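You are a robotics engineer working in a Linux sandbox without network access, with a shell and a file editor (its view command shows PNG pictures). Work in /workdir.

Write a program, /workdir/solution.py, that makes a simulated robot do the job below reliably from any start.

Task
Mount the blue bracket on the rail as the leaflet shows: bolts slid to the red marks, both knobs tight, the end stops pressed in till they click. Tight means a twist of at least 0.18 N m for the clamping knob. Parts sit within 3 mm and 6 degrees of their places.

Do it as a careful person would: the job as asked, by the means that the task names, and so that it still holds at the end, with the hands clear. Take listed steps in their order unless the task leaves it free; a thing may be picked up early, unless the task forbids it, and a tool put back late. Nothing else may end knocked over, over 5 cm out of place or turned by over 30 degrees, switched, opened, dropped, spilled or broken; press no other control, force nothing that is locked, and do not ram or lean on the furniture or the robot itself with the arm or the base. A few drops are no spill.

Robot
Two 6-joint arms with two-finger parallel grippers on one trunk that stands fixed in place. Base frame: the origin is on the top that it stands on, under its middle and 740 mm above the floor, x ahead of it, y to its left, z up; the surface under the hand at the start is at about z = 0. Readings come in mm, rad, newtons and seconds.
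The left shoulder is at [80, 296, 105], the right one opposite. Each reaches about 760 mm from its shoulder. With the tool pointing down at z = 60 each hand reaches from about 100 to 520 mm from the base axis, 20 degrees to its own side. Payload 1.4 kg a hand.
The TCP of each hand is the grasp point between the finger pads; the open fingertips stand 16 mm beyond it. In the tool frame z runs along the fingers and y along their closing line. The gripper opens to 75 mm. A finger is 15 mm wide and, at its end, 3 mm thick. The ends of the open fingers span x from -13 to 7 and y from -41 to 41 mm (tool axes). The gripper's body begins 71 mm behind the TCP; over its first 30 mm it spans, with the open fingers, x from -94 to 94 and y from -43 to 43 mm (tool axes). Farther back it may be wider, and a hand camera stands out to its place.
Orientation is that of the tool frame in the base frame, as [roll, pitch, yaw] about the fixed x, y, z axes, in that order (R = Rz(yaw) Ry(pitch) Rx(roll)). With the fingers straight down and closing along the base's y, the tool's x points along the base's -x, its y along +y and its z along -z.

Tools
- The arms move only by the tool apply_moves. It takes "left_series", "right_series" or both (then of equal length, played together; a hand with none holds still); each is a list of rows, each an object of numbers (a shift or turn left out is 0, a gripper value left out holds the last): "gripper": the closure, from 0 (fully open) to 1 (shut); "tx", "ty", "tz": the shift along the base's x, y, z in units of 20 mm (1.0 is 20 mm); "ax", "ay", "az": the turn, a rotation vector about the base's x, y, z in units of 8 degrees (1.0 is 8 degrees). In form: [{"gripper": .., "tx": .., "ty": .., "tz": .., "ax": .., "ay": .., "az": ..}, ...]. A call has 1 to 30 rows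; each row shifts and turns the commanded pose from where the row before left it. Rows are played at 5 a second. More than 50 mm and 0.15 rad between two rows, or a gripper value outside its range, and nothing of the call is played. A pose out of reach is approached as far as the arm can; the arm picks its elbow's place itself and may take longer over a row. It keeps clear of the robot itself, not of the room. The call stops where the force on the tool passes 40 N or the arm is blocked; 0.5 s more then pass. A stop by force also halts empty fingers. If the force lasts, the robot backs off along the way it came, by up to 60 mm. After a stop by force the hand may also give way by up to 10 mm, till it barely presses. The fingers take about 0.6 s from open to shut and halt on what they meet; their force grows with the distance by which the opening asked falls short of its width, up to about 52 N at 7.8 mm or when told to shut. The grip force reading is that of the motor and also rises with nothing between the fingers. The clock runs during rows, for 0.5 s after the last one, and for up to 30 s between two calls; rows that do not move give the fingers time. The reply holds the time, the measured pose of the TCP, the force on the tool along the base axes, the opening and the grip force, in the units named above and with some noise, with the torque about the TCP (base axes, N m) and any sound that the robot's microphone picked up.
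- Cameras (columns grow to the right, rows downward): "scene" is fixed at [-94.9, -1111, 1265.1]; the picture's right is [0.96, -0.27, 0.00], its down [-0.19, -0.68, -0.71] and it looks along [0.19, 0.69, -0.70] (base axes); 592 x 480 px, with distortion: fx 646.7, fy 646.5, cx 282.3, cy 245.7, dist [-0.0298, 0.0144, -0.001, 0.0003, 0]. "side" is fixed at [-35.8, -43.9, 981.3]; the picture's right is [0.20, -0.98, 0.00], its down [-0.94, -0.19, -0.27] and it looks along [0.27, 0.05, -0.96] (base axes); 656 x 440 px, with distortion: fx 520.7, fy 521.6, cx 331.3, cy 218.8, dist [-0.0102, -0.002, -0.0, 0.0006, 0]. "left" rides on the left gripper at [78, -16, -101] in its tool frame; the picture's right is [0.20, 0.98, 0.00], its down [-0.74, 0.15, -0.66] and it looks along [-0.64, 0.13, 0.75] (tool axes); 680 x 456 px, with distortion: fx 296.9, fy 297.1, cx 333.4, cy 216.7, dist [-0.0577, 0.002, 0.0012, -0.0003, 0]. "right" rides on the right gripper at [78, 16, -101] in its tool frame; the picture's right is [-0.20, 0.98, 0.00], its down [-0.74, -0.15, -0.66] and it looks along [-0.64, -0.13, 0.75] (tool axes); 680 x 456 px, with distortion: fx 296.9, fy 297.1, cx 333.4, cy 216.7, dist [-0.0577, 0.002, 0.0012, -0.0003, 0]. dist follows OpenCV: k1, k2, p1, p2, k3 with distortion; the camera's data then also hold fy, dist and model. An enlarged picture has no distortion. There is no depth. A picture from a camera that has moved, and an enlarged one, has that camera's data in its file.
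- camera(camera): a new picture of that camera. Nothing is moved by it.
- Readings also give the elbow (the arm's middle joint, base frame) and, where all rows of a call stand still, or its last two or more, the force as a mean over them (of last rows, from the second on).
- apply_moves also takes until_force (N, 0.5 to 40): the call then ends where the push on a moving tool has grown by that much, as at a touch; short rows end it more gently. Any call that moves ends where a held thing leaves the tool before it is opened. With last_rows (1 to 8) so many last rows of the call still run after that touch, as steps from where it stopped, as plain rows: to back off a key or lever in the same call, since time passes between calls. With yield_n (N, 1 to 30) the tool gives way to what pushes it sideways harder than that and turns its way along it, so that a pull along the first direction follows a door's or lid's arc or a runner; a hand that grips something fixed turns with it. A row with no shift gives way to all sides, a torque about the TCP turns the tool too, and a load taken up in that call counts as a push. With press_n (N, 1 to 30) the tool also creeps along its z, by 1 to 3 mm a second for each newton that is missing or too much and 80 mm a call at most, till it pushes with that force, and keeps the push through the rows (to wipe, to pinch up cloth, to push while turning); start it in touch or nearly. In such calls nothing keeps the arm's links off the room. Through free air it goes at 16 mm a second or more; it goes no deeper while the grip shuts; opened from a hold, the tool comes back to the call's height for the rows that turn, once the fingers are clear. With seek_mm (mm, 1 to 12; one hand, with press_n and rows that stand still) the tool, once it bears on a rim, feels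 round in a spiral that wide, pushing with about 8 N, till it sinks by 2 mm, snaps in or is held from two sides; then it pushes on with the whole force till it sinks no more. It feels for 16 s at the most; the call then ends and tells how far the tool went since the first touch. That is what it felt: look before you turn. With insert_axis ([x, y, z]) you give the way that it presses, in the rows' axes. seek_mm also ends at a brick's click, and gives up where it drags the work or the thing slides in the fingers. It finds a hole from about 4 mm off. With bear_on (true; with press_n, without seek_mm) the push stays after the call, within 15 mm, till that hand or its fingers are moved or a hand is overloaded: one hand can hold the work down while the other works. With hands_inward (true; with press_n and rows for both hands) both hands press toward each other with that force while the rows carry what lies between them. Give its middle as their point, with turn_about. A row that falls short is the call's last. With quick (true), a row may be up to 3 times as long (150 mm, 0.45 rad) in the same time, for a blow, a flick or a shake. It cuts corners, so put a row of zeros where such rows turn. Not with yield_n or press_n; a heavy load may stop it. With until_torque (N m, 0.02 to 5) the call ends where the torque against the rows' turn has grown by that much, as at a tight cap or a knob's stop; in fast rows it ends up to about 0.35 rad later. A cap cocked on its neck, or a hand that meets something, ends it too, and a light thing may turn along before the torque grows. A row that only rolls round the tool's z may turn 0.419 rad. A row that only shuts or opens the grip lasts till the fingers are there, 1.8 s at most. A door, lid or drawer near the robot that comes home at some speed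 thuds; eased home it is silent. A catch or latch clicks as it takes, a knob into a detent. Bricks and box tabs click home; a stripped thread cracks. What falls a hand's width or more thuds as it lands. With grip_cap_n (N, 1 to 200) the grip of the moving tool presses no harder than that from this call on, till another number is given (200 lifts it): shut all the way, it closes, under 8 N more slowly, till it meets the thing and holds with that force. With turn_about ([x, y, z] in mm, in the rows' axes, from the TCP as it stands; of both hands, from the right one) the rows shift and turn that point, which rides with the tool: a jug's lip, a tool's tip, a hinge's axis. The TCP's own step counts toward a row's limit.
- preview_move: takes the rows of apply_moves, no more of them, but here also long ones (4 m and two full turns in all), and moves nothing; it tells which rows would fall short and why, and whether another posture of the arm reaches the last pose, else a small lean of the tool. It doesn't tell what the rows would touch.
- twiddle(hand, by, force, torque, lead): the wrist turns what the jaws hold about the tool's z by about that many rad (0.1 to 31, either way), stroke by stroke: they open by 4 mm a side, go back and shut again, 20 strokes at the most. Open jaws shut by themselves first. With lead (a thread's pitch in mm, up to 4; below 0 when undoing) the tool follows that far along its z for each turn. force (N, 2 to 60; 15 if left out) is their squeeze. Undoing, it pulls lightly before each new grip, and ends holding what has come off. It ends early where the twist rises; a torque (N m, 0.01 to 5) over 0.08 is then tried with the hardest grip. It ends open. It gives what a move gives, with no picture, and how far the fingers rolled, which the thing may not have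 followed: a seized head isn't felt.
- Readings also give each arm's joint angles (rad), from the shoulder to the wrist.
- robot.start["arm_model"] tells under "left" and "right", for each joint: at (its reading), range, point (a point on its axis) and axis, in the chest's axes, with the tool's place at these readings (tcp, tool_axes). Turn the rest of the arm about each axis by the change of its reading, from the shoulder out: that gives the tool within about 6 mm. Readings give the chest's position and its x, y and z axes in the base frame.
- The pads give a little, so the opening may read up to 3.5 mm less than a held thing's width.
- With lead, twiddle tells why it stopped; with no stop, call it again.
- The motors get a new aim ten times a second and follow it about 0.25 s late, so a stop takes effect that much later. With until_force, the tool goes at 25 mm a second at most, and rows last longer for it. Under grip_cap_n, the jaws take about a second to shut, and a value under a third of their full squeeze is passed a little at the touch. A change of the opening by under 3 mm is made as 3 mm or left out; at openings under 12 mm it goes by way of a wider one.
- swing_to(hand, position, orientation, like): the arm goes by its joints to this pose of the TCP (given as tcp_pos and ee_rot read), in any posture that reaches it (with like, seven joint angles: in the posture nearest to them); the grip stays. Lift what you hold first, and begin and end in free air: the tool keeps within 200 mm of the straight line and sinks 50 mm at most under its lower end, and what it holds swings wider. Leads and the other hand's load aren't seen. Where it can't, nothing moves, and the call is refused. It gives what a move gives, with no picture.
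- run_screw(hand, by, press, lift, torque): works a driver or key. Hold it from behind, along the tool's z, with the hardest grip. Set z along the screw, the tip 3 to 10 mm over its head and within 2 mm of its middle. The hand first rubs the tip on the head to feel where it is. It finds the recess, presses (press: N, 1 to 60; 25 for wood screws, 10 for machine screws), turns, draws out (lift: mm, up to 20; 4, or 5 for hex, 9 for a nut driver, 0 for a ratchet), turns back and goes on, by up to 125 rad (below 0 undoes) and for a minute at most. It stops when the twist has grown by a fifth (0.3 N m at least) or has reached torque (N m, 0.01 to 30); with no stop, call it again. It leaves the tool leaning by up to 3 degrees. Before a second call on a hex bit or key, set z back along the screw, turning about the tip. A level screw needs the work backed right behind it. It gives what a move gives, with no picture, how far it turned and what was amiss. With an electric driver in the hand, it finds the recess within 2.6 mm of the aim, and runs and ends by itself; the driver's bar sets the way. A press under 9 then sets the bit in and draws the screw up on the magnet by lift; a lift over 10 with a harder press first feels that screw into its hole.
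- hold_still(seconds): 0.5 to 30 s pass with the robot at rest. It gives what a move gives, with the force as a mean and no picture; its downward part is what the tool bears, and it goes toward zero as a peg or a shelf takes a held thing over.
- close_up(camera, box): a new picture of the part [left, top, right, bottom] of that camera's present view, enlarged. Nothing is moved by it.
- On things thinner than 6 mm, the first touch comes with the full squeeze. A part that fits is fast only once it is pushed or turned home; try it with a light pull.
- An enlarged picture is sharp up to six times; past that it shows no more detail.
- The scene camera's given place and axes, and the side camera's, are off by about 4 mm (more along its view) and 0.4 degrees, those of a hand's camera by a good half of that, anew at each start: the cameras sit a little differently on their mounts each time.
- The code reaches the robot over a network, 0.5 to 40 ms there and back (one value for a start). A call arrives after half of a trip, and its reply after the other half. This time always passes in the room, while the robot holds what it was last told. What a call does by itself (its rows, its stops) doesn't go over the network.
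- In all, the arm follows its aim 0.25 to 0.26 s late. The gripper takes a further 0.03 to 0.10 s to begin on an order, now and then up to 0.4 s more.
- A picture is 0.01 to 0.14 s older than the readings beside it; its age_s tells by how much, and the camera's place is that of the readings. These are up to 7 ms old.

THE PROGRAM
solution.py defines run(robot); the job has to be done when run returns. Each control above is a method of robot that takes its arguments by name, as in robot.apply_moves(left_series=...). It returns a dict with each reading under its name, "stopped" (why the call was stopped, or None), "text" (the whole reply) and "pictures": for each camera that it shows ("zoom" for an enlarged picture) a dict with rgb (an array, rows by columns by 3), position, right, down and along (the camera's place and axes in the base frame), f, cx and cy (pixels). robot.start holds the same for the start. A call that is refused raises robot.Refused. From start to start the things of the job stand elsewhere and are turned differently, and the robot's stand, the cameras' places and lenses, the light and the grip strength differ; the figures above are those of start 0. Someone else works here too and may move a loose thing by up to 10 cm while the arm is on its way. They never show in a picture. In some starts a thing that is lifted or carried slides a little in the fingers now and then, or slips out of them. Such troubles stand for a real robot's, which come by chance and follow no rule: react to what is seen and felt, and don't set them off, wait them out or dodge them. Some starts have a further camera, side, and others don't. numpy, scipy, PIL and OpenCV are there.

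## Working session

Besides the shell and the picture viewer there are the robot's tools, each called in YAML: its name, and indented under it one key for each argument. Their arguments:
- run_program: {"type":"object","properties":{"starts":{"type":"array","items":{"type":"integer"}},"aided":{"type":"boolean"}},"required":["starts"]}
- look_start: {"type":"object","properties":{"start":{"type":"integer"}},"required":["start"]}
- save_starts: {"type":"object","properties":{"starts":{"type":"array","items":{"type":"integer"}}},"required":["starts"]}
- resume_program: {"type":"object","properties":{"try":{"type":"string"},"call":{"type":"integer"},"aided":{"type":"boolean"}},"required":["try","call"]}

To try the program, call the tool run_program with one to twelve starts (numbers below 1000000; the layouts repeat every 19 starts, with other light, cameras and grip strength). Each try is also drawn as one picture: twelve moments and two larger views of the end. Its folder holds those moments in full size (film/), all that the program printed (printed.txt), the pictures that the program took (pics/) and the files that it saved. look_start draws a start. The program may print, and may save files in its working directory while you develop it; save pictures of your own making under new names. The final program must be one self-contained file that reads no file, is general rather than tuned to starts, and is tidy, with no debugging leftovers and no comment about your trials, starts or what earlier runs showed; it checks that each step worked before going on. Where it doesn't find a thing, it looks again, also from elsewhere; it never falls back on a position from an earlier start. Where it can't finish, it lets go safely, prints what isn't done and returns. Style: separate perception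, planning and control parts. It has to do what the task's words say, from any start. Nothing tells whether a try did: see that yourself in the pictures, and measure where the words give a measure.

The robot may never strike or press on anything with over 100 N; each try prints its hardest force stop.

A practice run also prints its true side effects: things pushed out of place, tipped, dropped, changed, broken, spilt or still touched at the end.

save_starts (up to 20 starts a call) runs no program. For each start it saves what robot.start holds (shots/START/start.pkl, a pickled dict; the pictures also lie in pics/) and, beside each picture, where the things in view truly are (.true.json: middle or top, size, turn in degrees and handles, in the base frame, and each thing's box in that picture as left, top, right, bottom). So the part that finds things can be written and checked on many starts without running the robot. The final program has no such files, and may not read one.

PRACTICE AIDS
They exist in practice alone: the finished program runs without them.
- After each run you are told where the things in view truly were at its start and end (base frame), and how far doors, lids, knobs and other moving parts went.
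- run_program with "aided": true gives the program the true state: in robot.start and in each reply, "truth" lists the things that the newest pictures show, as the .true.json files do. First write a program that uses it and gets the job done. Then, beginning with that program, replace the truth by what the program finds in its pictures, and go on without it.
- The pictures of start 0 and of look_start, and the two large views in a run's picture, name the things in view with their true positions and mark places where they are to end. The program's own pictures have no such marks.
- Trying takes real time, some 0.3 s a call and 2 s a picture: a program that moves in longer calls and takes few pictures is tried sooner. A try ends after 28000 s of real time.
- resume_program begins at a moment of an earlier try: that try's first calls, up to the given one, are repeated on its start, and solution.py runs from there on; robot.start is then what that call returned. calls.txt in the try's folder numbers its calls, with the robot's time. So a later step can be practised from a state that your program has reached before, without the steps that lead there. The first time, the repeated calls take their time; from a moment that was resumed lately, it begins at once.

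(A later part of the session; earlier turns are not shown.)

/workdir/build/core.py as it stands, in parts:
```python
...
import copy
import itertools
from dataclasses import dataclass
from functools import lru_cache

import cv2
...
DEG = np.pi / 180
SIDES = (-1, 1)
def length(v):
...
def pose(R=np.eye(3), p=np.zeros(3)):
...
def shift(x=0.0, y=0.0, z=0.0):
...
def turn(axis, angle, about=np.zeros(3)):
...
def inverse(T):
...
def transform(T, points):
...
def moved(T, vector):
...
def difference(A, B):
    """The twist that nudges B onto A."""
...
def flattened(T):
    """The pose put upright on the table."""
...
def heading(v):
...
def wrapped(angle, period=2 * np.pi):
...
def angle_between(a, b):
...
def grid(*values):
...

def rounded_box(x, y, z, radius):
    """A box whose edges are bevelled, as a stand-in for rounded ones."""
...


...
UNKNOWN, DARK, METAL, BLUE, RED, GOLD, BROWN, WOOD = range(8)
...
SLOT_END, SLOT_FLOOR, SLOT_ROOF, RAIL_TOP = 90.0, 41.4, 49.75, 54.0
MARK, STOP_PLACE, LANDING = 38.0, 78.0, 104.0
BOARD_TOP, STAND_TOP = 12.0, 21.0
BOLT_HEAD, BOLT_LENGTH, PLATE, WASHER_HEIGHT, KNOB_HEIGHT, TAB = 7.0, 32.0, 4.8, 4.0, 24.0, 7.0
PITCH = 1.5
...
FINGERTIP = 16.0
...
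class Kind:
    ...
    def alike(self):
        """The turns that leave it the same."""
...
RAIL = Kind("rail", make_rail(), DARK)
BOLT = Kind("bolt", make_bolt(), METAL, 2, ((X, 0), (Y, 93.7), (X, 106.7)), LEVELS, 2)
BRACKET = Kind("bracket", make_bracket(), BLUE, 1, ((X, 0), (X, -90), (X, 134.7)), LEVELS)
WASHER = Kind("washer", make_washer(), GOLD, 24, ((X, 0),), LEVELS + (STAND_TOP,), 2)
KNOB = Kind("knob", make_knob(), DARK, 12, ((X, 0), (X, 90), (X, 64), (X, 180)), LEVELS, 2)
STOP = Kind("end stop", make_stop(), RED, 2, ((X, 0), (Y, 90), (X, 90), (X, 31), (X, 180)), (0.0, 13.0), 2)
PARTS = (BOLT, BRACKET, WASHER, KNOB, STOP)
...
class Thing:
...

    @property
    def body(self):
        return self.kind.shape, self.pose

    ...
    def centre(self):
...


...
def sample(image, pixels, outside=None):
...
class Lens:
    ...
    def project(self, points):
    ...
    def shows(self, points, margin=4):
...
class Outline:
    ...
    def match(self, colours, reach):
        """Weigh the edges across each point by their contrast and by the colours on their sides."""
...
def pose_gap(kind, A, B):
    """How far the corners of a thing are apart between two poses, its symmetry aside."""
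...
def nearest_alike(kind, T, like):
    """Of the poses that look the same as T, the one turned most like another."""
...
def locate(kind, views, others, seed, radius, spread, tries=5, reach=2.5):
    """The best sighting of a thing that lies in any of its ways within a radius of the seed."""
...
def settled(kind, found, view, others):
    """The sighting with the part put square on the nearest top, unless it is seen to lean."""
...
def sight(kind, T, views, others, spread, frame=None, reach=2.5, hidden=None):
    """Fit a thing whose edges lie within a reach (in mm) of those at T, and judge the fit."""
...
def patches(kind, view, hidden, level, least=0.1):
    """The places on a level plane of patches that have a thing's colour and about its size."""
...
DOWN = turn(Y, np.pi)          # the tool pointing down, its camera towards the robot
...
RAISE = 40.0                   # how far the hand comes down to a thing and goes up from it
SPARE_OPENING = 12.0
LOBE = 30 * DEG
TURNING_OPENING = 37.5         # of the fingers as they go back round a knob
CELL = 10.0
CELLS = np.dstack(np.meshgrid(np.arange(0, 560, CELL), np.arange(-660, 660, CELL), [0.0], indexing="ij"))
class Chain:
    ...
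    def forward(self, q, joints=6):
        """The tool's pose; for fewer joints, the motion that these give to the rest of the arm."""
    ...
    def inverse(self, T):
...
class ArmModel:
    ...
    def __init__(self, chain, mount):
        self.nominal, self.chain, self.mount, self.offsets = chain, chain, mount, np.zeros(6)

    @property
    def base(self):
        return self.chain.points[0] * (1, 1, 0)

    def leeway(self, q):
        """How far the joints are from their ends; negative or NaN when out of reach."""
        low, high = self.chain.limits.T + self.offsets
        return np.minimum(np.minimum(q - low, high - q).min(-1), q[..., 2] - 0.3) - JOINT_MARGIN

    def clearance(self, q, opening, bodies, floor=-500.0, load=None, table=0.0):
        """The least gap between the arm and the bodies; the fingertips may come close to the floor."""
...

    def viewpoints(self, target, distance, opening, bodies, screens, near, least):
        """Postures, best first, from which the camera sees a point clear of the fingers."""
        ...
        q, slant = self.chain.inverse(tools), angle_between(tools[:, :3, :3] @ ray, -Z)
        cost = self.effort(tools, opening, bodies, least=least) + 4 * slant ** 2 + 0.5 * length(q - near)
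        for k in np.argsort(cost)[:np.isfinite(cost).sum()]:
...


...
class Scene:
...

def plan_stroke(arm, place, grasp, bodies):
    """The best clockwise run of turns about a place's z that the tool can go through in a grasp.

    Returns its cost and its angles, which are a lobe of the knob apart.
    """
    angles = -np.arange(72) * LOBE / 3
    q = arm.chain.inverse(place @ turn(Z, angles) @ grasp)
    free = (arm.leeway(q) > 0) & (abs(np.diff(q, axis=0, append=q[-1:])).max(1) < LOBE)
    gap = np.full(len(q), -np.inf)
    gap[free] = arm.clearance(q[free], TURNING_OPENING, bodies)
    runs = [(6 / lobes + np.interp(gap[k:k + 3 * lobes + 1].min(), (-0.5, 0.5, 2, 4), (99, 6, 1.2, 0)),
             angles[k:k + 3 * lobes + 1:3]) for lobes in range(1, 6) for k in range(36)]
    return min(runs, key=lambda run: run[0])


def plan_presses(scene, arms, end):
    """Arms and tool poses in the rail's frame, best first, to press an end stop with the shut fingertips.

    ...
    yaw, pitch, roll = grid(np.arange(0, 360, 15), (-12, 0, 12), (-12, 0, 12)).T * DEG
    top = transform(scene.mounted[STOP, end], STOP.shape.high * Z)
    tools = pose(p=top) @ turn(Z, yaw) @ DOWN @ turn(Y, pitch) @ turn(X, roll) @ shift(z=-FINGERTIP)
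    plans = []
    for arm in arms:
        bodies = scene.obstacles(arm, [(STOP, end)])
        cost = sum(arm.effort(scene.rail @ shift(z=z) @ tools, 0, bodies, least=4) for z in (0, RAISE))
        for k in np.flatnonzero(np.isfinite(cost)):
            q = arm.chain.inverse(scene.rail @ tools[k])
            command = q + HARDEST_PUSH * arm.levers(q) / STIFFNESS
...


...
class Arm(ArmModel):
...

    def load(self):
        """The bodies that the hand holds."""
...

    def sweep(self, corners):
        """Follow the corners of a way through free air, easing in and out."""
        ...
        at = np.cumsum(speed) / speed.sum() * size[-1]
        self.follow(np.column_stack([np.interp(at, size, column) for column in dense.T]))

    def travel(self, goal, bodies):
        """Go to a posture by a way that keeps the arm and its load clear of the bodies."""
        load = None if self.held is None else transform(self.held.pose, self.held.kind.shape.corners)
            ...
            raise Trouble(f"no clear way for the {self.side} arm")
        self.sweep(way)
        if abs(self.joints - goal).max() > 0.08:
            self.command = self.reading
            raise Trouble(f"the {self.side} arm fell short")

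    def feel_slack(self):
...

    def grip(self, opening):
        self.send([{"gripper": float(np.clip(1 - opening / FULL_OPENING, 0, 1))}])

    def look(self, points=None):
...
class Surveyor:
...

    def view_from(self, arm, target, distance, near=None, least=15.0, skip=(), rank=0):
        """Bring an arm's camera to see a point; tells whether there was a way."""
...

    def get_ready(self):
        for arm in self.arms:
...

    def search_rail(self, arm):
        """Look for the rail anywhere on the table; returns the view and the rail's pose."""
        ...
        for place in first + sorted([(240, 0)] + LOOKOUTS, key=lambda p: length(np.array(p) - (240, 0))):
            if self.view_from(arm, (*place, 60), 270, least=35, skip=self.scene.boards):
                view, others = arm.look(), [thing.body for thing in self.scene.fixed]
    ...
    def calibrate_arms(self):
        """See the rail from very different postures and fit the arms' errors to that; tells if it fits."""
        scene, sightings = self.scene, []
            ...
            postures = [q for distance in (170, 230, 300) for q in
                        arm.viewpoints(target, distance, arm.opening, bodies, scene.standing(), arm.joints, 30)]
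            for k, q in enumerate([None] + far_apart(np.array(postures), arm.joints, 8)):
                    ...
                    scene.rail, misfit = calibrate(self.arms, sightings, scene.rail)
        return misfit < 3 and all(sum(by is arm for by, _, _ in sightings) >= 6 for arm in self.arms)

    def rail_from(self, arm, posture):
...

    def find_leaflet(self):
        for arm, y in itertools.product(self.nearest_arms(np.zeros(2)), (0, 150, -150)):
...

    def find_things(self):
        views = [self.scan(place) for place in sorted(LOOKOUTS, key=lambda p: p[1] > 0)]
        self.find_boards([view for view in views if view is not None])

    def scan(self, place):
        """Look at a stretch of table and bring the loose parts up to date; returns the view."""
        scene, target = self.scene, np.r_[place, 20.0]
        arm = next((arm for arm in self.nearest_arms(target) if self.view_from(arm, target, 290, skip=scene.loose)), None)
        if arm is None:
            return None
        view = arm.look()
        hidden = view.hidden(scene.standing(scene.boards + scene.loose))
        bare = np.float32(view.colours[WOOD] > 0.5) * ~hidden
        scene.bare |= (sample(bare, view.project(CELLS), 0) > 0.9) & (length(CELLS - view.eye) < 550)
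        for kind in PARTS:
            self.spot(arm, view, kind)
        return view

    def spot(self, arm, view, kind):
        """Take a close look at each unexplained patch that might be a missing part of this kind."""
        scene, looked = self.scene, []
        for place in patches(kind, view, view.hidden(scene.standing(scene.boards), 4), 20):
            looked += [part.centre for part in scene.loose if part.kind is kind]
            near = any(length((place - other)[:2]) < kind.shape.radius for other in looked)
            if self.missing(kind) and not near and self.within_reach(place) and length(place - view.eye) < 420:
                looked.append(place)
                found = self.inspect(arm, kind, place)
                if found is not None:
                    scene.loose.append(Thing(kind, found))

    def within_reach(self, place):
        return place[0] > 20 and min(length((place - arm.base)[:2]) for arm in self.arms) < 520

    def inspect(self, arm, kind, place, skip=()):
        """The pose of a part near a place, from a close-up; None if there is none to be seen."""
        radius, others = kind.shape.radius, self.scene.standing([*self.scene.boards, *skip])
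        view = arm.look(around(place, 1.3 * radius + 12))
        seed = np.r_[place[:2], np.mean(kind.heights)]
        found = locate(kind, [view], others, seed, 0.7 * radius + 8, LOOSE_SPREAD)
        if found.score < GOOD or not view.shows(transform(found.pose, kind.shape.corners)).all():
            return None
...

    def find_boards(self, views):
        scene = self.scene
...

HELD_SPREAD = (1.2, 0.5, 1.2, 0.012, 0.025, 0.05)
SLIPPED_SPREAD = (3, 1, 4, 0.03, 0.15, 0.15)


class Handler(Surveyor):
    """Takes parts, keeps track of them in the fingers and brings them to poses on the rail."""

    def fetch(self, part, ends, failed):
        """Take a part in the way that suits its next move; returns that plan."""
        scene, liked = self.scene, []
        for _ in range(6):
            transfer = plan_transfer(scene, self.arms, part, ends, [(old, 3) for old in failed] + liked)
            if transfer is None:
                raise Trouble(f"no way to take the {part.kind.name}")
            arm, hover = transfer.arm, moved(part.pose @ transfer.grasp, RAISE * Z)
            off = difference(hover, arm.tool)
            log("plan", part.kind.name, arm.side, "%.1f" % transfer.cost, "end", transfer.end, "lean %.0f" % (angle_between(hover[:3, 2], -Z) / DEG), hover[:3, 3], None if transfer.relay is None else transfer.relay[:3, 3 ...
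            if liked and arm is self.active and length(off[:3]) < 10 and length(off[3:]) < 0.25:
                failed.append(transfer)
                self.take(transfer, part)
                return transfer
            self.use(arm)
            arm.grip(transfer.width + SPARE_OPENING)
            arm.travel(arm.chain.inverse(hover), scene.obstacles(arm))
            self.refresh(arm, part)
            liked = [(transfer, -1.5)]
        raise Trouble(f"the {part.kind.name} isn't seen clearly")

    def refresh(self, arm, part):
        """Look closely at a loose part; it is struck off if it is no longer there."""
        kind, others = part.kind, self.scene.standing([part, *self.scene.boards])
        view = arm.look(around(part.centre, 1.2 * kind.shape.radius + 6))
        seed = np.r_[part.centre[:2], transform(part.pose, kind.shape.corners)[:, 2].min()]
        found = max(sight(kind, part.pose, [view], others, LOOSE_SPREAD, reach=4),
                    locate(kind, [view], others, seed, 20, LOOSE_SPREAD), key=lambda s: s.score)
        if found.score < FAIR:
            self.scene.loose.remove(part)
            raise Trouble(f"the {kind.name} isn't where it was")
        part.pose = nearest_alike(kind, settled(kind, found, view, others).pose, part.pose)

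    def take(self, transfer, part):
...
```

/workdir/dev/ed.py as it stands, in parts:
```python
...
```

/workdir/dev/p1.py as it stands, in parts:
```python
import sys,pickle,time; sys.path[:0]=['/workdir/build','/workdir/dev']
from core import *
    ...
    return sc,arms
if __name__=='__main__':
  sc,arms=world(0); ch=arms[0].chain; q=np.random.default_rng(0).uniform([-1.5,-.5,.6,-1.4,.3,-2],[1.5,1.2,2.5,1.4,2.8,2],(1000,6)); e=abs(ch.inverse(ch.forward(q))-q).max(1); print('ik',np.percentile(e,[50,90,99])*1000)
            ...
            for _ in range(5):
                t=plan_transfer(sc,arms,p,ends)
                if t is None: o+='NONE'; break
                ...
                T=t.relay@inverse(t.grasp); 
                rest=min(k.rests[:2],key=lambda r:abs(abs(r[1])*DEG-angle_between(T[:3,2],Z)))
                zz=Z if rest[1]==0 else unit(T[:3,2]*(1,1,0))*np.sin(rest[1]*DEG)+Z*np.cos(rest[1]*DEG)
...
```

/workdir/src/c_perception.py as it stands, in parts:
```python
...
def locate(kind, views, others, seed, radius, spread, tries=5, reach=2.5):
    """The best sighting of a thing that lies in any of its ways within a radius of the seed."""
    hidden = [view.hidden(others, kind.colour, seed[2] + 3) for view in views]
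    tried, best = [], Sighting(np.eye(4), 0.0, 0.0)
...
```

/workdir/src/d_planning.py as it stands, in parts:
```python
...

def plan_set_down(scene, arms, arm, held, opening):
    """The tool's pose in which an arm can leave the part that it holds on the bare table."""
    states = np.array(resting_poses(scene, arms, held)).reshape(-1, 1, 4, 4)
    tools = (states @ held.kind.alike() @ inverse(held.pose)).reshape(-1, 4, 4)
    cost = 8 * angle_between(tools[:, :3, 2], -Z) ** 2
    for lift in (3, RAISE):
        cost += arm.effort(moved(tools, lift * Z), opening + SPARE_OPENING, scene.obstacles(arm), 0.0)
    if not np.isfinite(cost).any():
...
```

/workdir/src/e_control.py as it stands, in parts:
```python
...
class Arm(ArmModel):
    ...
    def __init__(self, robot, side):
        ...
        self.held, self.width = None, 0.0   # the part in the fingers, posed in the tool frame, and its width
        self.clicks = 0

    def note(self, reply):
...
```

```bash
cd /workdir && cat > tmp/e.py <<'E'
import sys; sys.path.insert(0,'/workdir/dev')
from ed import *
sub(C,"kind.colour, seed[2] + 3)","kind.colour, seed[2] + 9)")
sub(D,'''def plan_presses(''','''def plan_turning(scene, arms, end):
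    """The arm that is best placed to turn a knob, and the first and last angle of its strokes."""
    place = scene.rail @ place_of(KNOB, end)
    plans = [plan_stroke(arm, place, TURNING_GRASP, scene.obstacles(arm, [(KNOB, end)])) for arm in arms]
    best = np.argmin([cost for cost, _ in plans])
    return arms[best], plans[best][1]


def plan_presses(''')
cut(D,"def plan_stroke(","def plan_turning(",'''def plan_stroke(arm, place, grasp, bodies):
    """The cost and the first and last angle of the best clockwise turn about a place's z in a grasp."""
    angles = -np.arange(72) * 10 * DEG
    q = arm.chain.inverse(place @ turn(Z, angles) @ grasp)
    free = (arm.leeway(q) > 0) & (abs(np.diff(q, axis=0, append=q[-1:])).max(1) < 0.5)
    gap = np.full(len(q), -np.inf)
    gap[free] = arm.clearance(q[free], TURNING_OPENING, bodies)
    runs = [(18 / span + np.interp(gap[k:k + span + 1].min(), (-0.5, 0.5, 2, 4), (99, 6, 1.2, 0)),
             angles[[k, k + span]]) for span in range(3, 16) for k in range(36)]
    return min(runs, key=lambda run: run[0])


''')
sub(D,"LOBE = 30 * DEG\n","")
sub(D,'''    tools = pose(p=top) @ turn(Z, yaw) @ DOWN @ turn(Y, pitch) @ turn(X, roll) @ shift(z=-FINGERTIP)
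''','''    tools = shift(z=STOP.shape.high[2]) @ turn(Z, yaw) @ DOWN @ turn(Y, pitch) @ turn(X, roll) @ shift(z=-FINGERTIP)
''')
sub(D,'''    top = transform(scene.mounted[STOP, end], STOP.shape.high * Z)
''','''    place = scene.rail @ place_of(STOP, end)
''')
sub(D,"arm.effort(scene.rail @ shift(z=z) @ tools, 0","arm.effort(place @ shift(z=z) @ tools, 0")
sub(D,"q = arm.chain.inverse(scene.rail @ tools[k])","q = arm.chain.inverse(place @ tools[k])")
sub(D,"Arms and tool poses in the rail's frame, best first, to press an end stop with","Arms and tool poses in an end stop's frame, best first, to press it in with")
sub(Ec,'''    def grip(self, opening):
''','''    def grip(self, opening):
        self.shut = opening == 0
''')
sub(Ec,"        self.clicks = 0\n","        self.shut, self.clicks = False, 0\n")

cut(F,"    def get_ready(self):","    def search_rail(",'''    def wake(self):
        for arm in self.arms:
            arm.find_fingers()
            arm.sweep([arm.joints, arm.ready(heading(arm.tool[:3, 3] - arm.base))])
            arm.feel_slack()
            self.park(arm)

''')
sub(F,'''and fit the arms' errors to that; tells if it fits."""''','''and fit the arms' errors to that."""''')
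sub(F,'''        return misfit < 3 and all(sum(by is arm for by, _, _ in sightings) >= 6 for arm in self.arms)
''','''        log("calibrated", misfit, len(sightings), [arm.offsets * 1000 for arm in self.arms], [arm.slack * 1000 for arm in self.arms])
        if misfit > 3 or any(sum(by is arm for by, _, _ in sightings) < 6 for arm in self.arms):
            raise Trouble("the arms couldn't be calibrated")
''')
sub(F,'''    def find_leaflet(self):''','''    def check_rail(self):
        """See that the rail is still where it was, and find it anew if not."""
        scene, arm = self.scene, self.active
        if self.view_from(arm, transform(scene.rail, (0, 0, RAIL_TOP)), 230, skip=scene.mounted):
            found = sight(RAIL, scene.rail, [arm.look()], scene.on_rail(), (6, 6, 3, 0.01, 0.01, 0.04), reach=10)
            seen = flattened(found.pose if found.score > GOOD else self.search_rail(arm)[1])
            if pose_gap(RAIL, seen, scene.rail) > 3:
                scene.rail = seen

    def find_leaflet(self):''')
cut(F,"    def find_things(self):","    def within_reach(",'''    def find_things(self):
        views = [self.scan(place) for place in sorted(LOOKOUTS, key=lambda p: p[1] > 0)]
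        self.find_boards([view for view in views if view is not None])
        for kind in PARTS:
            if self.missing(kind):
                self.search(kind, self.active.tool[:3, 3])

    def search(self, kind, near):
        """Look for a missing part: where it was last, then all over, then from nearer and from other sides."""
        missing = self.missing(kind)
        places = [*LOOKOUTS, *FAR_LOOKOUTS, self.scene.rail[:2, 3]]
        places = [near[:2]] + sorted(places, key=lambda place: length(place - near[:2]))
        for distance, rank, place in [(290, 0, place) for place in places] + [(210, 12, place) for place in places]:
            self.scan(place, distance, rank, (BOARD_TOP, SLOT_FLOOR, RAIL_TOP + 2))
            if self.missing(kind) < missing:
                return

    def scan(self, place, distance=290, rank=0, levels=(BOARD_TOP,)):
        """Look at a stretch of table for missing parts that lie at about these levels; returns the view."""
        scene, target = self.scene, np.r_[place, 20.0]
        for arm in self.nearest_arms(target):
            if self.view_from(arm, target, distance, rank=rank):
                view = arm.look()
                bare = np.float32(view.colours[WOOD] > 0.5) * ~view.hidden(scene.standing(scene.boards + scene.loose))
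                scene.bare |= (sample(bare, view.project(CELLS), 0) > 0.9) & (length(CELLS - view.eye) < 550)
                for kind, level in itertools.product(PARTS, levels):
                    if self.missing(kind):
                        self.spot(arm, view, kind, level)
                return view
        return None

    def spot(self, arm, view, kind, level):
        """Take a close look at each unexplained patch that might be a missing part of this kind."""
        scene, looked = self.scene, []
        hidden = view.hidden(scene.standing(scene.boards), kind.colour, level + 8, 4)
        for place in patches(kind, view, hidden, level + 8):
            looked += [part.centre for part in scene.loose if part.kind is kind]
            new = all(length((place - other)[:2]) > kind.shape.radius for other in looked)
            likely = abs(max(scene.level(place), BOARD_TOP) - level) < 10 and self.within_reach(place)
            if self.missing(kind) and new and likely and length(place - view.eye) < 420:
                looked.append(place)
                found = self.inspect(arm, kind, place, level if level > BOARD_TOP else np.mean(kind.heights))
                if found is not None:
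                    scene.loose.append(Thing(kind, found))

''')
cut(F,"    def inspect(self, arm","    def find_boards(",'''    def inspect(self, arm, kind, place, level):
        """The pose of a part near a place, from a close-up; None if there is none to be seen."""
        radius, others = kind.shape.radius, self.scene.standing(self.scene.boards)
        view = arm.look(around(place, 1.3 * radius + 12))
        found = locate(kind, [view], others, np.r_[place[:2], level], 0.7 * radius + 8, LOOSE_SPREAD)
        if found.score < GOOD or not view.shows(transform(found.pose, kind.shape.corners)).all():
            return None
        return settled(kind, found, view, others).pose

''')
cut(F,"    def view_from(","    def wake(",'''    def view_from(self, arm, target, distance, least=15.0, rank=0):
        """Bring an arm's camera to see a point; tells whether there was a way."""
        scene = self.scene
        bodies, screens = scene.obstacles(arm), [thing.body for thing in [*scene.fixed, scene.leaflet] if thing]
        postures = list(arm.viewpoints(np.asarray(target, float), distance, arm.opening, bodies, screens, least))
        for q in postures[min(rank, len(postures) // 2):][:3]:
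            way = arm.path(arm.joints, q, arm.opening, bodies)
            if way is not None:
                self.use(arm)
                arm.sweep(way)
                return True
        return False

''')
sub(F,"least=35, skip=self.scene.boards)","least=35)")
sub(F,"230, skip=scene.mounted)","230)")
sub(F,"bodies, scene.standing(), arm.joints, 30)]","bodies, scene.standing(), 30)]")
sub(D,"def viewpoints(self, target, distance, opening, bodies, screens, near, least):","def viewpoints(self, target, distance, opening, bodies, screens, least):")
sub(D,"0.5 * length(q - near)","0.5 * length(q - self.joints)")
sub(D,'''        self.nominal, self.chain, self.mount, self.offsets = chain, chain, mount, np.zeros(6)

''','''        self.nominal, self.chain, self.mount, self.offsets = chain, chain, mount, np.zeros(6)
        self.reading = chain.at

    @property
    def joints(self):
        return self.reading + self.offsets

    @property
    def tool(self):
        return self.chain.forward(self.joints)

''')
cut(Ec,"    @property\n    def joints","    def load(","")
sub(Ec,'''        self.sweep(way)
        if abs(self.joints - goal).max() > 0.08:
            self.command = self.reading
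            raise Trouble(f"the {self.side} arm fell short")
''','''        self.sweep(way)
''')
sub(Ec,'''        self.follow(np.column_stack([np.interp(at, size, column) for column in dense.T]))
''','''        self.follow(np.column_stack([np.interp(at, size, column) for column in dense.T]))
        if abs(self.joints - corners[-1]).max() > 0.09:
            raise Trouble(f"the {self.side} arm fell short")
''')
open(G,'w').write('''

HELD_SPREAD = (1.2, 0.5, 1.2, 0.012, 0.025, 0.05)
SLIPPED_SPREAD = (3, 1, 4, 0.04, 0.2, 0.15)
SEATED_SPREADS = {BOLT: (2, 0.4, 0.2, 0.005, 0.005, 0.05), BRACKET: (2, 1, 0.5, 0.01, 0.01, 0.03),
                  WASHER: (2, 1, 1, 0.02, 0.02, 0.01), KNOB: (2, 0.6, 1, 0.01, 0.01, 0.1),
                  STOP: (2, 0.5, 1, 0.015, 0.015, 0.04)}


class Handler(Surveyor):
    """Takes parts, keeps track of them in the fingers and brings them to poses on the rail."""

    def __init__(self, robot):
        super().__init__(robot)
        self.lost = []     # parts that are no longer where they were
        self.failed = []   # transfers that were begun and not finished

    def fetch(self, part, ends):
        """Take a part in the way that suits its next move; returns that plan."""
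        scene, liked = self.scene, []
        try:
            for _ in range(6):
                transfer = plan_transfer(scene, self.arms, part, ends, [(old, 3) for old in self.failed] + liked)
                arm, hover = transfer.arm, moved(part.pose @ transfer.grasp, RAISE * Z)
                off = difference(hover, arm.tool)
                log("plan", part.kind.name, arm.side, "%.1f" % transfer.cost, "end", transfer.end, "lean %.0f" % (angle_between(hover[:3, 2], -Z) / DEG), hover[:3, 3], None if transfer.relay is None else transfer.relay[:3, 3])
                if liked and arm is self.active and length(off[:3]) < 10 and length(off[3:]) < 0.25:
                    self.failed.append(transfer)
                    self.take(transfer, part)
                    return transfer
                self.hover(arm, hover, transfer.width + SPARE_OPENING)
                self.refresh(arm, part)
                liked = [(transfer, -1.5)]
            raise Trouble(f"the {part.kind.name} isn't seen clearly")
        except Trouble:
            if part in scene.loose:
                scene.loose.remove(part)
                self.lost.append(part)
            raise

    def hover(self, arm, tool, opening):
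        self.use(arm)
        arm.grip(opening)
        arm.travel(arm.chain.inverse(tool), self.scene.obstacles(arm))

    def refresh(self, arm, part):
        """Renew a loose part's pose from a close look."""
        kind, others = part.kind, self.scene.standing([part, *self.scene.boards])
        view = arm.look(around(part.centre, 1.2 * kind.shape.radius + 6))
        found = max(sight(kind, part.pose, [view], others, LOOSE_SPREAD, reach=4),
                    locate(kind, [view], others, np.r_[part.centre[:2], part.bottom], 20, LOOSE_SPREAD),
                    key=lambda s: s.score)
        if found.score < FAIR:
            raise Trouble(f"the {kind.name} isn't where it was")
        part.pose = nearest_alike(kind, settled(kind, found, view, others).pose, part.pose)

    def take(self, transfer, part):
        arm, grasp = transfer.arm, part.pose @ transfer.grasp
        arm.grip(transfer.width + SPARE_OPENING)
        arm.slide(moved(grasp, 25 * Z), grasp)
        arm.reach(arm.chain.inverse(grasp), 0.9, 4)
        log("at grasp", difference(arm.tool, grasp) * np.repeat([1, 1000], 3))
        self.grasp(arm, part.kind, inverse(transfer.grasp), transfer.width)
        self.scene.loose.remove(part)
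        lifted = moved(arm.tool, RAISE * Z)
        arm.slide(lifted, step=5)
        arm.reach(arm.chain.inverse(lifted), 2, 2)
        self.see_held(arm)

    def grasp(self, arm, kind, in_hand, width):
        arm.grip(0)
        log("width", arm.opening, width)
        if not arm.grips(width):
            raise Trouble(f"the fingers missed the {kind.name}")
        arm.held, arm.width, arm.empty_sag = Thing(kind, in_hand), width, arm.sag

    def see_held(self, arm, others=()):
        """Renew the held part's pose in the fingers, where it may have slid."""
        kind, T, pads = arm.held.kind, arm.tool @ arm.held.pose, arm.tool @ shift(z=10)
        if not arm.grips(arm.width):
            raise Trouble(f"the {kind.name} has slipped")
        view = arm.look(around(transform(T, kind.shape.centre), kind.shape.radius + 8))
        found = sight(kind, T, [view], others, HELD_SPREAD, pads)
        if found.support < 0.45 or found.strain > 6:
            starts = [pads @ shift(z=z) @ turn(Y, tilt) @ inverse(pads) @ T for z, tilt in grid((0, 5), (-0.25, 0, 0.25))]
            slid = max((sight(kind, start, [view], others, SLIPPED_SPREAD, pads, 5) for start in starts),
                       key=lambda s: s.score)
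            found = slid if slid.score > found.score + 0.06 else found
        log("held", "%.2f" % found.score, difference(inverse(arm.tool) @ found.pose, arm.held.pose) * np.repeat([1, 1000], 3))
        if found.score < 0.35:
            raise Trouble(f"the {kind.name} isn't seen in the fingers")
        arm.held.pose = inverse(arm.tool) @ found.pose

    def release(self, arm):
        arm.sag = arm.empty_sag
        arm.relax()
        arm.grip(arm.opening + 8)
        arm.held = None

    def rise(self, arm):
        arm.slide(moved(arm.tool, RAISE * Z), step=5)

    def set_down(self, arm, tool):
        """Leave the held part on the table, with the tool at about this pose."""
        held, tips = arm.held, transform(tool, both_fingers(arm.opening + 8))
        tool = moved(tool, -min(Thing(held.kind, tool @ held.pose).bottom, tips[:, 2].min()) * Z)
        above = arm.chain.inverse(moved(tool, RAISE * Z))
        arm.travel(above, self.scene.obstacles(arm))
        arm.reach(above, 2, 2)
        arm.slide(arm.chain.forward(arm.sunk(arm.chain.inverse(tool), -6)), step=5)
        arm.lower(9)
        part = Thing(held.kind, arm.tool @ held.pose)
        self.release(arm)
        self.lost.append(part)
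        self.rise(arm)
        self.refresh(arm, part)
        self.scene.loose.append(self.lost.pop())

    def see_rail(self, arm):
        """The rail's pose as this arm sees it now."""
        scene = self.scene
        found = sight(RAIL, scene.rail, [arm.look()], scene.on_rail() + arm.load(), (2, 2, 2, 0.008, 0.008, 0.01), reach=4)
        if found.support < 0.3:
            raise Trouble("the rail isn't where it was")
        return found.pose

    def see_mounted(self, arm, kind, end):
        """Renew the pose of a part on the rail; returns the rail's pose."""
        scene, rail = self.scene, self.see_rail(arm)
        T = rail @ scene.mounted[kind, end]
        view = arm.look(around(transform(T, kind.shape.centre), kind.shape.radius + 8))
        others = [(RAIL.shape, rail)] + scene.on_rail(rail, [(kind, end)]) + arm.load()
        found = sight(kind, T, [view], others, SEATED_SPREADS[kind], pose(rail[:3, :3], T[:3, 3]), 3)
        log("mounted", kind.name, end, "%.2f" % found.score, difference(inverse(rail) @ found.pose, place_of(kind, end)) * np.repeat([1, 1000], 3))
        if found.score < (0.28 if kind is BOLT else FAIR) or found.strain > 30:
            raise Trouble(f"the {kind.name} isn't seen on the rail")
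        scene.mounted[kind, end] = inverse(rail) @ found.pose
        return rail

    def confirm(self, kind, end):
        """See that a part sits on the rail, if need be from other sides; else it counts as lost."""
        scene, arm = self.scene, self.active
        part = Thing(kind, scene.rail @ scene.mounted[kind, end])
        for rank in (None, 0, 15, 30):
            if length(arm.tool[:3, 3] - part.centre) < 80 if rank is None else self.view_from(arm, part.centre, 170, rank=rank):
                with suppress(Trouble):
                    self.see_mounted(arm, kind, end)
                    return
        if kind not in (BOLT, KNOB):
            del scene.mounted[kind, end]
            self.lost.append(part)
        raise Trouble(f"the {kind.name} doesn't sit on the rail")

    def carry(self, arm, end):
        """Bring the held part over the start of its route, turned in the handiest of its alike ways."""
        held, bodies = arm.held, self.scene.obstacles(arm)
        route = self.scene.rail @ route_of(held.kind, end)
        costs = route_costs(arm, held.kind, route, inverse(held.pose)[None], arm.width, bodies)[:, 0]
        if not np.isfinite(costs.min()):
            raise Trouble(f"the {held.kind.name} can't be brought to its place in this grasp")
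        held.pose = held.pose @ inverse(held.kind.alike()[costs.argmin()])
        q = arm.chain.inverse(route[0] @ inverse(held.pose))
        arm.travel(q, bodies)
        arm.reach(q, 2, 2)

    def aim(self, arm, goal, height, tolerance):
        """Hold the part so that lowering it by `height` takes it to a goal in the rail's frame."""
        for k in range(8):
            self.see_held(arm)
            rail = self.see_rail(arm)
            if arm.line_up(rail @ goal @ inverse(arm.held.pose), height, tolerance * (1 + 0.15 * k)):
                return rail
        raise Trouble(f"the {arm.held.kind.name} can't be held steady over its place")

    def meet(self, arm, kind, end, grasp, height, tolerance):
        """Hold the empty hand so that lowering it by `height` takes it to a grasp of a part on the rail."""
        for k in range(8):
            rail = self.see_mounted(arm, kind, end)
            place = pose(p=self.scene.mounted[kind, end][:3, 3])
            if arm.line_up(rail @ place @ grasp, height, tolerance * (1 + 0.15 * k)):
                return rail
        raise Trouble(f"the hand can't be held steady over the {kind.name}")

    def held_on(self, arm, rail):
        """The held part's pose in the rail's frame."""
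        return inverse(rail) @ arm.tool @ arm.held.pose

    def slide_held(self, arm, rail, *goals):
        arm.slide(*[rail @ goal @ inverse(arm.held.pose) for goal in goals], step=3)
        log("slid", difference(self.held_on(arm, rail), goals[-1]) * np.repeat([1, 1000], 3), arm.wrench[:3])

    def leave(self, arm, end, rail, height=None):
        """Let go of the held part on the rail."""
        kind, held = arm.held.kind, flattened(self.held_on(arm, rail))
        height = place_of(kind, end)[2, 3] if height is None else height
        self.scene.mounted[kind, end] = moved(held, (0, -held[1, 3], height))
        self.release(arm)
        self.rise(arm)


TIGHT = 0.38          # N m, about twice what is asked for, as the twist is only reckoned
MOST_STROKES = 80


class Fitter(Handler):
    """Mounts the parts and makes them fast."""

    def __init__(self, robot):
        super().__init__(robot)
        self.clicked = set()   # the ends whose stops have clicked

    def mount_bolt(self, arm, end):
        """Set the bolt on the end block, head across the rail, and slide it along the slot."""
        landing = shift(end * LANDING, 0, SLOT_FLOOR)
        for _ in range(3):
            rail = self.aim(arm, landing, 5, 1.0)
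            arm.lower(6)
            self.slide_held(arm, rail, *[shift(end * x, 0, SLOT_FLOOR - 0.7) for x in (SLOT_END + 8, SLOT_END - 12)])
            if end * self.held_on(arm, rail)[0, 3] < SLOT_END - 6:
                self.slide_home(arm, end, rail)
                return
            self.slide_held(arm, rail, landing, moved(landing, 6 * Z))
        raise Trouble("the bolt doesn't enter the slot")

    def slide_home(self, arm, end, rail):
        """Slide the held part along the rail to its place and leave it there."""
        goal = moved(place_of(arm.held.kind, end), -0.7 * Z)
        try:
            self.slide_held(arm, rail, goal)
            for _ in range(3):
                rail = self.see_rail(arm)
                self.see_held(arm, [(RAIL.shape, rail)] + self.scene.on_rail(rail))
                short = (goal - self.held_on(arm, rail))[0, 3]
                log("short", short)
                if abs(short) < 0.7:
                    break
                self.slide_held(arm, rail, goal)
        finally:
            self.leave(arm, end, rail)

    def adjust(self, kind, end):
        """Take hold of a part that is a little off its place and slide it there."""
        scene = self.scene
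        arm, grasp, width = plan_slide(scene, self.arms, kind, end)
        self.hover(arm, moved(scene.rail @ scene.mounted[kind, end] @ grasp, RAISE * Z), width + SPARE_OPENING)
        rail = self.meet(arm, kind, end, grasp, 16, 1.2)
        arm.lower(16)
        self.grasp(arm, kind, inverse(grasp), width)
        del scene.mounted[kind, end]
        self.slide_home(arm, end, rail)

    def enter(self, arm, mouth, tolerance):
        """Lower the held part past the pose where it meets what it fits on; returns the rail's pose."""
        for k in range(7):
            aside = (k > 1) * 1.2 * np.array([np.cos(2.5 * k), np.sin(2.5 * k), 0])
            rail = self.aim(arm, moved(mouth, aside - 2 * Z), 6, tolerance)
            arm.lower(12)
            log("entered", self.held_on(arm, rail)[:3, 3] - mouth[:3, 3])
            if self.held_on(arm, rail)[2, 3] < mouth[2, 3] - 4:
                return rail
            arm.lower(-8)
        raise Trouble(f"the {arm.held.kind.name} doesn't go on")

    def bolt_tip(self, arm, end):
        self.see_mounted(arm, BOLT, end)
        return transform(self.scene.mounted[BOLT, end], BOLT_LENGTH * Z) * (1, 0.5, 1)

    def mount_bracket(self, arm, end):
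        place = place_of(BRACKET, end)
        rail = self.enter(arm, shift(z=SLOT_FLOOR + BOLT_LENGTH), 0.8)
        self.slide_held(arm, rail, moved(place, 3 * Z))
        rail = self.aim(arm, place, 3, 0.8)
        arm.lower(9)
        log("lowered", self.held_on(arm, rail)[:3, 3])
        self.leave(arm, end, rail)

    def mount_washer(self, arm, end):
        rail = self.enter(arm, pose(p=self.bolt_tip(arm, end)), 0.5)
        self.leave(arm, end, rail)

    def mount_stop(self, arm, end):
        place = place_of(STOP, end)
        for _ in range(4):
            rail, clicks = self.aim(arm, moved(place, (TAB - 2) * Z), 6, 0.6), arm.clicks
            arm.lower(13)
            log("lowered", self.held_on(arm, rail)[:3, 3])
            if arm.clicks > clicks or self.held_on(arm, rail)[2, 3] < RAIL_TOP + 2.5:
                self.leave(arm, end, rail)
                if arm.clicks > clicks:
                    self.clicked.add(end)
                return
            arm.lower(-10)
        raise Trouble("the end stop doesn't enter the slot")

    def mount_knob(self, arm, end):
        """Set the knob on its bolt and turn it until a light pull shows that the thread has taken."""
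        scene, grasp = self.scene, inverse(arm.held.pose)
        tip, bodies = self.bolt_tip(arm, end), scene.obstacles(arm)
        _, (first, last) = plan_stroke(arm, scene.rail @ pose(p=tip - 4 * Z), grasp, bodies)
        for _ in range(4):
            arm.travel(arm.chain.inverse(scene.rail @ pose(p=tip + 20 * Z) @ turn(Z, first) @ grasp), bodies)
            rail = self.aim(arm, pose(p=tip - Z) @ turn(Z, first), 5, 0.6)
            arm.lower(10)
            log("lowered", self.held_on(arm, rail)[:3, 3], first / DEG, last / DEG)
            taken = True
            try:
                arm.swivel(rail @ pose(p=tip - 5 * Z), inverse(arm.held.pose), first, last)
                log("turned", self.held_on(arm, rail)[:3, 3])
                arm.lower(-9)
                log("pulled", self.held_on(arm, rail)[:3, 3])
                taken = self.held_on(arm, rail)[2, 3] < tip[2] + 2.5
            finally:
                if taken:
                    self.leave(arm, end, rail, tip[2] - 2.5)
            if taken:
                return
            self.rise(arm)
            tip = self.bolt_tip(arm, end)
        raise Trouble("the knob doesn't take on its bolt")

    def tighten(self, end):
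        """Run a knob down stroke by stroke; where it gets tight off its mark, ease it and bring it there."""
        scene, mark = self.scene, end * MARK
        arm, (first, last) = plan_turning(scene, self.arms, end)
        log("turning", arm.side, first / DEG, last / DEG)
        grasp = turn(Z, first) @ TURNING_GRASP
        self.hover(arm, moved(scene.rail @ pose(p=scene.mounted[KNOB, end][:3, 3]) @ grasp, RAISE * Z), TURNING_OPENING)
        self.meet(arm, KNOB, end, grasp, 15, 1.0)
        arm.lower(15)
        screw, allowed = Screwing(angle=first), 1.3
        for _ in range(MOST_STROKES):
            self.stroke(arm, end, screw, *((last, first) if screw.tight else (first, last)))
            if screw.tight:
                self.see_mounted(arm, KNOB, end)
                if abs(scene.mounted[KNOB, end][0, 3] - mark) < allowed:
                    self.rise(arm)
                    return
                allowed += 0.25
        raise Trouble("the knob doesn't get tight")

    def stroke(self, arm, end, screw, start, finish):
        """Take the knob at one angle and turn it towards another, keeping it at its mark."""
        scene = self.scene
        arm.swivel(scene.rail @ pose(p=scene.mounted[KNOB, end][:3, 3]), TURNING_GRASP, screw.angle, start)
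        rail = self.meet(arm, KNOB, end, turn(Z, start) @ TURNING_GRASP, 0, 1.8)
        knob, in_hand = scene.mounted[KNOB, end], inverse(TURNING_GRASP)
        screw.learn(knob[0, 3])
        in_hand[0, 3] = (inverse(arm.tool) @ rail @ knob)[0, 3]
        self.grasp(arm, KNOB, in_hand, 31)
        seat, trim = place_of(KNOB, end)[2, 3], 0.0
        screw.gentle |= knob[2, 3] < seat + 1
        screw.angle, screw.tight = start, False
        try:
            for angle in spaced(start, finish, 0.1 if screw.gentle else 0.55):
                turns = spaced(screw.angle, angle, 0.11)
                aims = end * MARK + screw.bias * (turns - start)
                path = rail @ pose(p=np.outer(aims + trim, X) + knob[2, 3] * Z) @ turn(Z, turns) @ inverse(in_hand)
                limit = {} if screw.gentle else {"until_torque": 0.25}
                stopped = arm.play(arm.leading(arm.chain.inverse(path)), **limit)
                now = self.held_on(arm, rail)
                screw.angle = angle + wrapped(heading(now[:3, 0]) - angle)
                trim = np.clip(trim - 0.5 * (now[0, 3] - aims[-1]), -2.5, 2.5)
                screw.feel(arm.wrench[5], finish < start, stopped)
                log("  turn", "%.0f" % ((screw.angle - start) / DEG), np.round(now[:3, 3] - (end * MARK, 0, 0), 1).tolist(), "aim %.1f trim %.1f twist %.2f" % (aims[-1] - end * MARK, trim, arm.wrench[5]), arm.opening)
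                if stopped or screw.tight:
                    break
        finally:
            turned, felt = screw.angle - start, self.held_on(arm, rail)[0, 3]
            screw.last = turned, felt
            height = max(knob[2, 3] + PITCH * turned / (2 * np.pi), seat)
            scene.mounted[KNOB, end] = shift(felt - screw.bias * turned, 0, height) @ flattened(pose(knob[:3, :3])) @ turn(Z, turned)
            arm.sag = arm.empty_sag if arm.sag.any() else arm.sag
            arm.relax()
            arm.grip(TURNING_OPENING)
            arm.held = None

    def press_in(self, end, attempt):
        """Press an end stop down with the shut fingertips until it clicks."""
        scene = self.scene
        plans = plan_presses(scene, self.arms, end)
        if not plans:
            raise Trouble("no way to press the end stop")
        arm, tool = plans[7 * attempt % len(plans)]
        self.hover(arm, moved(scene.rail @ place_of(STOP, end) @ tool, RAISE * Z), 0)
        self.meet(arm, STOP, end, tool, 6, 1.0)
        clicks = arm.clicks
        try:
            arm.lower(7)
            arm.press()
        finally:
            if arm.clicks > clicks:
                self.clicked.add(end)
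        self.rise(arm)
        if end not in self.clicked:
            raise Trouble("the end stop didn't click")


@dataclass
class Screwing:
    """What is learnt in the strokes that run a knob down."""
    angle: float                # where the hand stands
    bias: float = 0.0           # how far the readings stray along the rail, per rad of a stroke
    last: tuple = (0.0, 0.0)    # the last stroke's turn, and where it left the knob by the readings
    gentle: bool = False
    tight: bool = False
    idle: tuple = (0.1,)        # the twists that were felt while the knob ran freely
    twist: float = 0.0

    def learn(self, seen):
        turned, felt = self.last
        if abs(turned) > 0.7:
            self.bias = np.clip(self.bias + 0.4 * ((felt - seen) / turned - self.bias), -2.5, 2.5)

    def feel(self, twist, forward, stopped):
        if not self.gentle and not stopped:
            self.idle += (twist,)
        before, self.twist = self.twist, twist - np.median(self.idle)
        self.tight = forward and self.gentle and self.twist > TIGHT and before > TIGHT / 2
        self.gentle |= stopped


STEPS = ((BOLT, SIDES), (BRACKET, (0,)), (WASHER, SIDES), (KNOB, SIDES), (STOP, SIDES))
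MOST_STEPS, MOST_TROUBLES = 120, 25


class Job(Fitter):
    """Goes through the leaflet's steps in their order, and gets over mishaps."""

    def __init__(self, robot):
        super().__init__(robot)
        self.preparations = [self.wake, self.calibrate_arms, self.find_leaflet, self.find_things]
        self.done, self.attempts, self.troubled = set(), Counter(), False

    def undone(self):
        return [(kind, end) for kind, ends in STEPS for end in ends if (kind, end) not in self.done]

    def work(self):
        troubles = 0
        for _ in range(MOST_STEPS):
            if not self.undone() or troubles > MOST_TROUBLES:
                return
            try:
                self.step()
            except Trouble as trouble:
                print("Trouble:", trouble)
                log("TROUBLE", trouble)
                troubles, self.troubled = troubles + 1, True

    def step(self):
        mark(self)
        if self.troubled:
            self.recover()
        elif self.preparations:
            self.preparations[0]()
            del self.preparations[0]
        else:
            kind = self.undone()[0][0]
            ends = [end for other, end in self.undone() if other is kind]
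            begun = [end for end in ends if (kind, end) in self.scene.mounted]
            if begun:
                self.finish(kind, begun[0])
            else:
                self.bring(kind, ends)

    def bring(self, kind, ends):
        """Move a loose part to the rail, or first to where it can be taken better."""
        hand = self.active.tool[:3, 3]
        parts = [part for part in self.scene.loose if part.kind is kind]
        if not parts:
            self.lost.append(Thing(kind, pose(p=hand)))
            raise Trouble(f"no {kind.name} was found")
        transfer = self.fetch(min(parts, key=lambda part: length(part.centre - hand)), ends)
        if transfer.relay is not None:
            self.set_down(transfer.arm, transfer.relay)
        else:
            mount = {BOLT: self.mount_bolt, BRACKET: self.mount_bracket, WASHER: self.mount_washer,
                     KNOB: self.mount_knob, STOP: self.mount_stop}[kind]
            self.carry(transfer.arm, transfer.end)
            mount(transfer.arm, transfer.end)
        self.failed.clear()

    def finish(self, kind, end):
        """Check a part that has been put on the rail, and move it to its place or make it fast."""
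        self.confirm(kind, end)
        attempt = self.attempts[kind, end]
        self.attempts[kind, end] += 1
        off = abs((self.scene.mounted[kind, end] - place_of(kind, end))[0, 3])
        loose_stop = kind is STOP and end not in self.clicked
        if (kind in (BOLT, BRACKET) or loose_stop) and off > min(1.4 + 0.4 * attempt, 2.6):
            self.adjust(kind, end)
        elif loose_stop:
            self.press_in(end, attempt)
        else:
            if kind is KNOB:
                self.tighten(end)
            self.done.add((kind, end))
            log("DONE", kind.name, end)

    def recover(self):
        """Get the hand clear and empty, then look for what may have moved."""
        scene, arm = self.scene, self.active or self.arms[0]
        if arm.held and arm.opening < 1:
            self.lost.append(Thing(arm.held.kind, arm.tool @ arm.held.pose))
            arm.held = None
        if arm.shut and not arm.held:
            arm.grip(arm.opening + 8)
        arm.regain()
        if arm.held:
            self.set_down(arm, plan_set_down(scene, self.arms, arm))
            arm.regain()
        if not self.preparations:
            self.check_rail()
        while self.lost:
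            if self.missing(self.lost[-1].kind):
                self.search(self.lost[-1].kind, self.lost[-1].centre)
            self.lost.pop()
        self.troubled = False

    def stand_clear(self):
        """Set down what is still held and take the hands away from the work."""
        self.lost.clear()
        if self.troubled:
            with suppress(Trouble):
                self.recover()
        for arm in self.arms:
            with suppress(Trouble):
                if arm.held:
                    below = Thing(arm.held.kind, arm.tool @ arm.held.pose)
                    arm.slide(moved(arm.tool, (self.scene.level(below.centre) - below.bottom) * Z))
                    self.release(arm)
                    self.rise(arm)
            with suppress(Trouble):
                self.park(arm)


def run(robot):
    job = Job(robot)
    job.work()
    job.stand_clear()
    for kind, end in job.undone():
        print("Not done:", kind.name, {-1: "at the rail's first end", 0: "", 1: "at the rail's second end"}[end])
    if not job.undone():
        print("The bracket is mounted: both knobs are tight and both end stops have clicked.")
''')
sub(A,"import itertools\n","import itertools\nfrom collections import Counter\nfrom contextlib import suppress\n")
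sub(A,'''def rounded_box(''','''def spaced(start, end, step):
    """Even steps of at most this size, from after the start up to the end."""
    return np.linspace(start, end, 2 + int(abs(end - start) / step))[1:]


def rounded_box(''')
sub(Ec,'''    def sweep(self, corners):''','''    def line_up(self, tool, height, tolerance):
        """Tell whether lowering the tool by `height` would take it to a pose, and correct the arm if not."""
        q, point = self.sunk(self.chain.inverse(tool), -height), self.held.pose if self.held else shift(z=FINGERTIP)
        if not np.isfinite(q).all():
            raise Trouble(f"the place is out of the {self.side} arm's reach")
        off = difference(self.chain.forward(q) @ point, self.tool @ point)
        log("aim", off * np.repeat([1, 1000], 3))
        if max(length(off[:2]), abs(off[2]) / 2, 30 * length(off[3:])) < tolerance:
            return True
        if length(off[:3]) > 5:
            self.slide(self.chain.forward(q))
        self.reach(q, 0.7 * tolerance)
        return False

    def swivel(self, place, grasp, start, end):
        """Take the tool, in a grasp, round the z of a place from one angle to another."""
        if abs(end - start) > 0.1:
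            self.follow(self.chain.inverse(place @ turn(Z, spaced(start, end, 0.13)) @ grasp))

    def sweep(self, corners):''')
sub(D,'''def plan_set_down(scene, arms, arm, held, opening):
    """The tool's pose in which an arm can leave the part that it holds on the bare table."""
    states = np.array(resting_poses(scene, arms, held)).reshape(-1, 1, 4, 4)
''','''def plan_set_down(scene, arms, arm):
    """The tool's pose in which an arm can leave the part that it holds on the bare table."""
    held = arm.held
    states = np.array(resting_poses(scene, arms, Thing(held.kind, arm.tool @ held.pose))).reshape(-1, 1, 4, 4)
''')
sub(D,"opening + SPARE_OPENING, scene.obstacles(arm), 0.0)","arm.opening + SPARE_OPENING, scene.obstacles(arm), 0.0)")
E
python tmp/e.py && cat > tools/build.py <<'E'
import glob,os,sys,re
os.makedirs('/workdir/build',exist_ok=True)
s=''.join(open(f).read() for f in sorted(glob.glob('/workdir/src/*.py')))
open('/workdir/build/core.py','w').write(s)
f=''.join(l for l in s.splitlines(True) if not re.match(r'\s*(log|mark)\(',l))
open('/workdir/build/final.py','w').write(f)
if 'final' in sys.argv: open('/workdir/solution.py','w').write(f)
print(s.count('\n'),'lines')
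E
python tools/build.py && sed -i 's/if t is None: o+=.NONE.; break/pass/; s/t=plan_transfer(sc,arms,p,ends)/t=tryplan(sc,arms,p,ends)\n                if t is None: o+="NONE"; break/; s/k.rests\[:2\]/k.rests[:k.firm]/' dev/p1.py && sed -i "s/^if __name__/def tryplan(*a):\n    try: return plan_transfer(*a)\n    except Trouble: return None\nif __name__/" dev/p1.py && (OMP_NUM_THREADS=1 python dev/p1.py 6 7 15 1 > tmp/l.txt & OMP_NUM_THREADS=1 python dev/p1.py 2 8 9 13 18 17 12; wait; cat tmp/l.txt)
```

```text
2208 lines
ik [   0.1    0.3 3142.1]
[322.8 300.1 228.1] [130.3 553.3 228.1]
[ 322.9 -299.9  228.2] [130.3 -46.6 228.2]
2 15s bolt:L2 bolt94:L15/41>(80,50,0)R2 brac:R2/8 wash:L4 wash:L4 knob64:L10/27>(80,49,0)R2 knob:R2 end :R3 end :R3
8 18s bolt:L2 bolt:L2 brac:R2/8 wash:L4 wash:L4 knob180:R26/38>(380,-361,90)R13/37>(327,170,0)L2 knob:R2/8 end :R3 end 90:R24>(290,-410,90)R15/37>(199,179,0)L3
9 11s bolt:L2 bolt:L2 brac:R2 wash:L4 wash:L4 knob:R2/8 knob:R3/8 end :R3 end 90:R24>(320,-439,90)R15/37>(319,-440,0)R3
13 29s bolt:L2 bolt94:R24>(240,-90,93)L15/34>(278,430,0)L2 brac:R2/7 wash:L4 wash:L4 knob90:R20>(270,-100,90)L13/45>(277,431,0)L2 knob:R3/8 end :R3 end :R4/8
18 18s bolt:L2 bolt94:L26>(379,450,93)L15/34>(310,-48,0)R2 brac:R2/8 wash:L4 wash:L4 knob:R2 knob:R3/8 end :R3 end :R6/8
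17 9s bolt:L2 bolt:L3/8 brac:R2 wash:L4 wash:L4 knob90:R22/7>(340,-440,90)R13/37>(370,167,0)L2 knob:R2 end :R3 end :R3
12 2s bolt:L2 bolt:L3/7 brac:R2 wash:L4 wash:L4 knob3:R3/8 knob:R2/8 end :R3 end :R3
ik [   0.1    0.3 3142.1]
[322.8 300.1 228.1] [130.3 553.3 228.1]
[ 322.9 -299.9  228.2] [130.3 -46.6 228.2]
6 19s bolt94:L25/11>(300,390,93)L15/34>(90,-28,0)R2 bolt:L6/23 brac12:R2 wash:L4 wash:R4 knob:R2 knob:R2 end :R3 end :R3
7 18s bolt107:L29/17>(350,160,106)R20/47>(276,-441,0)R2 bolt:L2 brac:R2 wash:L4 wash:L4 knob:R2 knob:R2 end :R3 end :R3
15 33s bolt:L2 bolt107:L29>(109,20,106)R20/47>(93,28,0)L2 brac:R8>(170,-30,0)L2 wash:L4 wash:L4 knob180:L25/45>(127,-41,90)R13/45>(102,28,0)L2 knob:R4/15 end :R4/7 end :R4/7
1 29s bolt94:L17/41>(299,460,0)L2 bolt94:L19/26>(65,62,0)R2 brac10:R2 wash:L4 wash:L4 knob:R2 knob:R2 end :R3 end 71:R24>(340,-440,90)R15/37>(339,-440,0)R3
```

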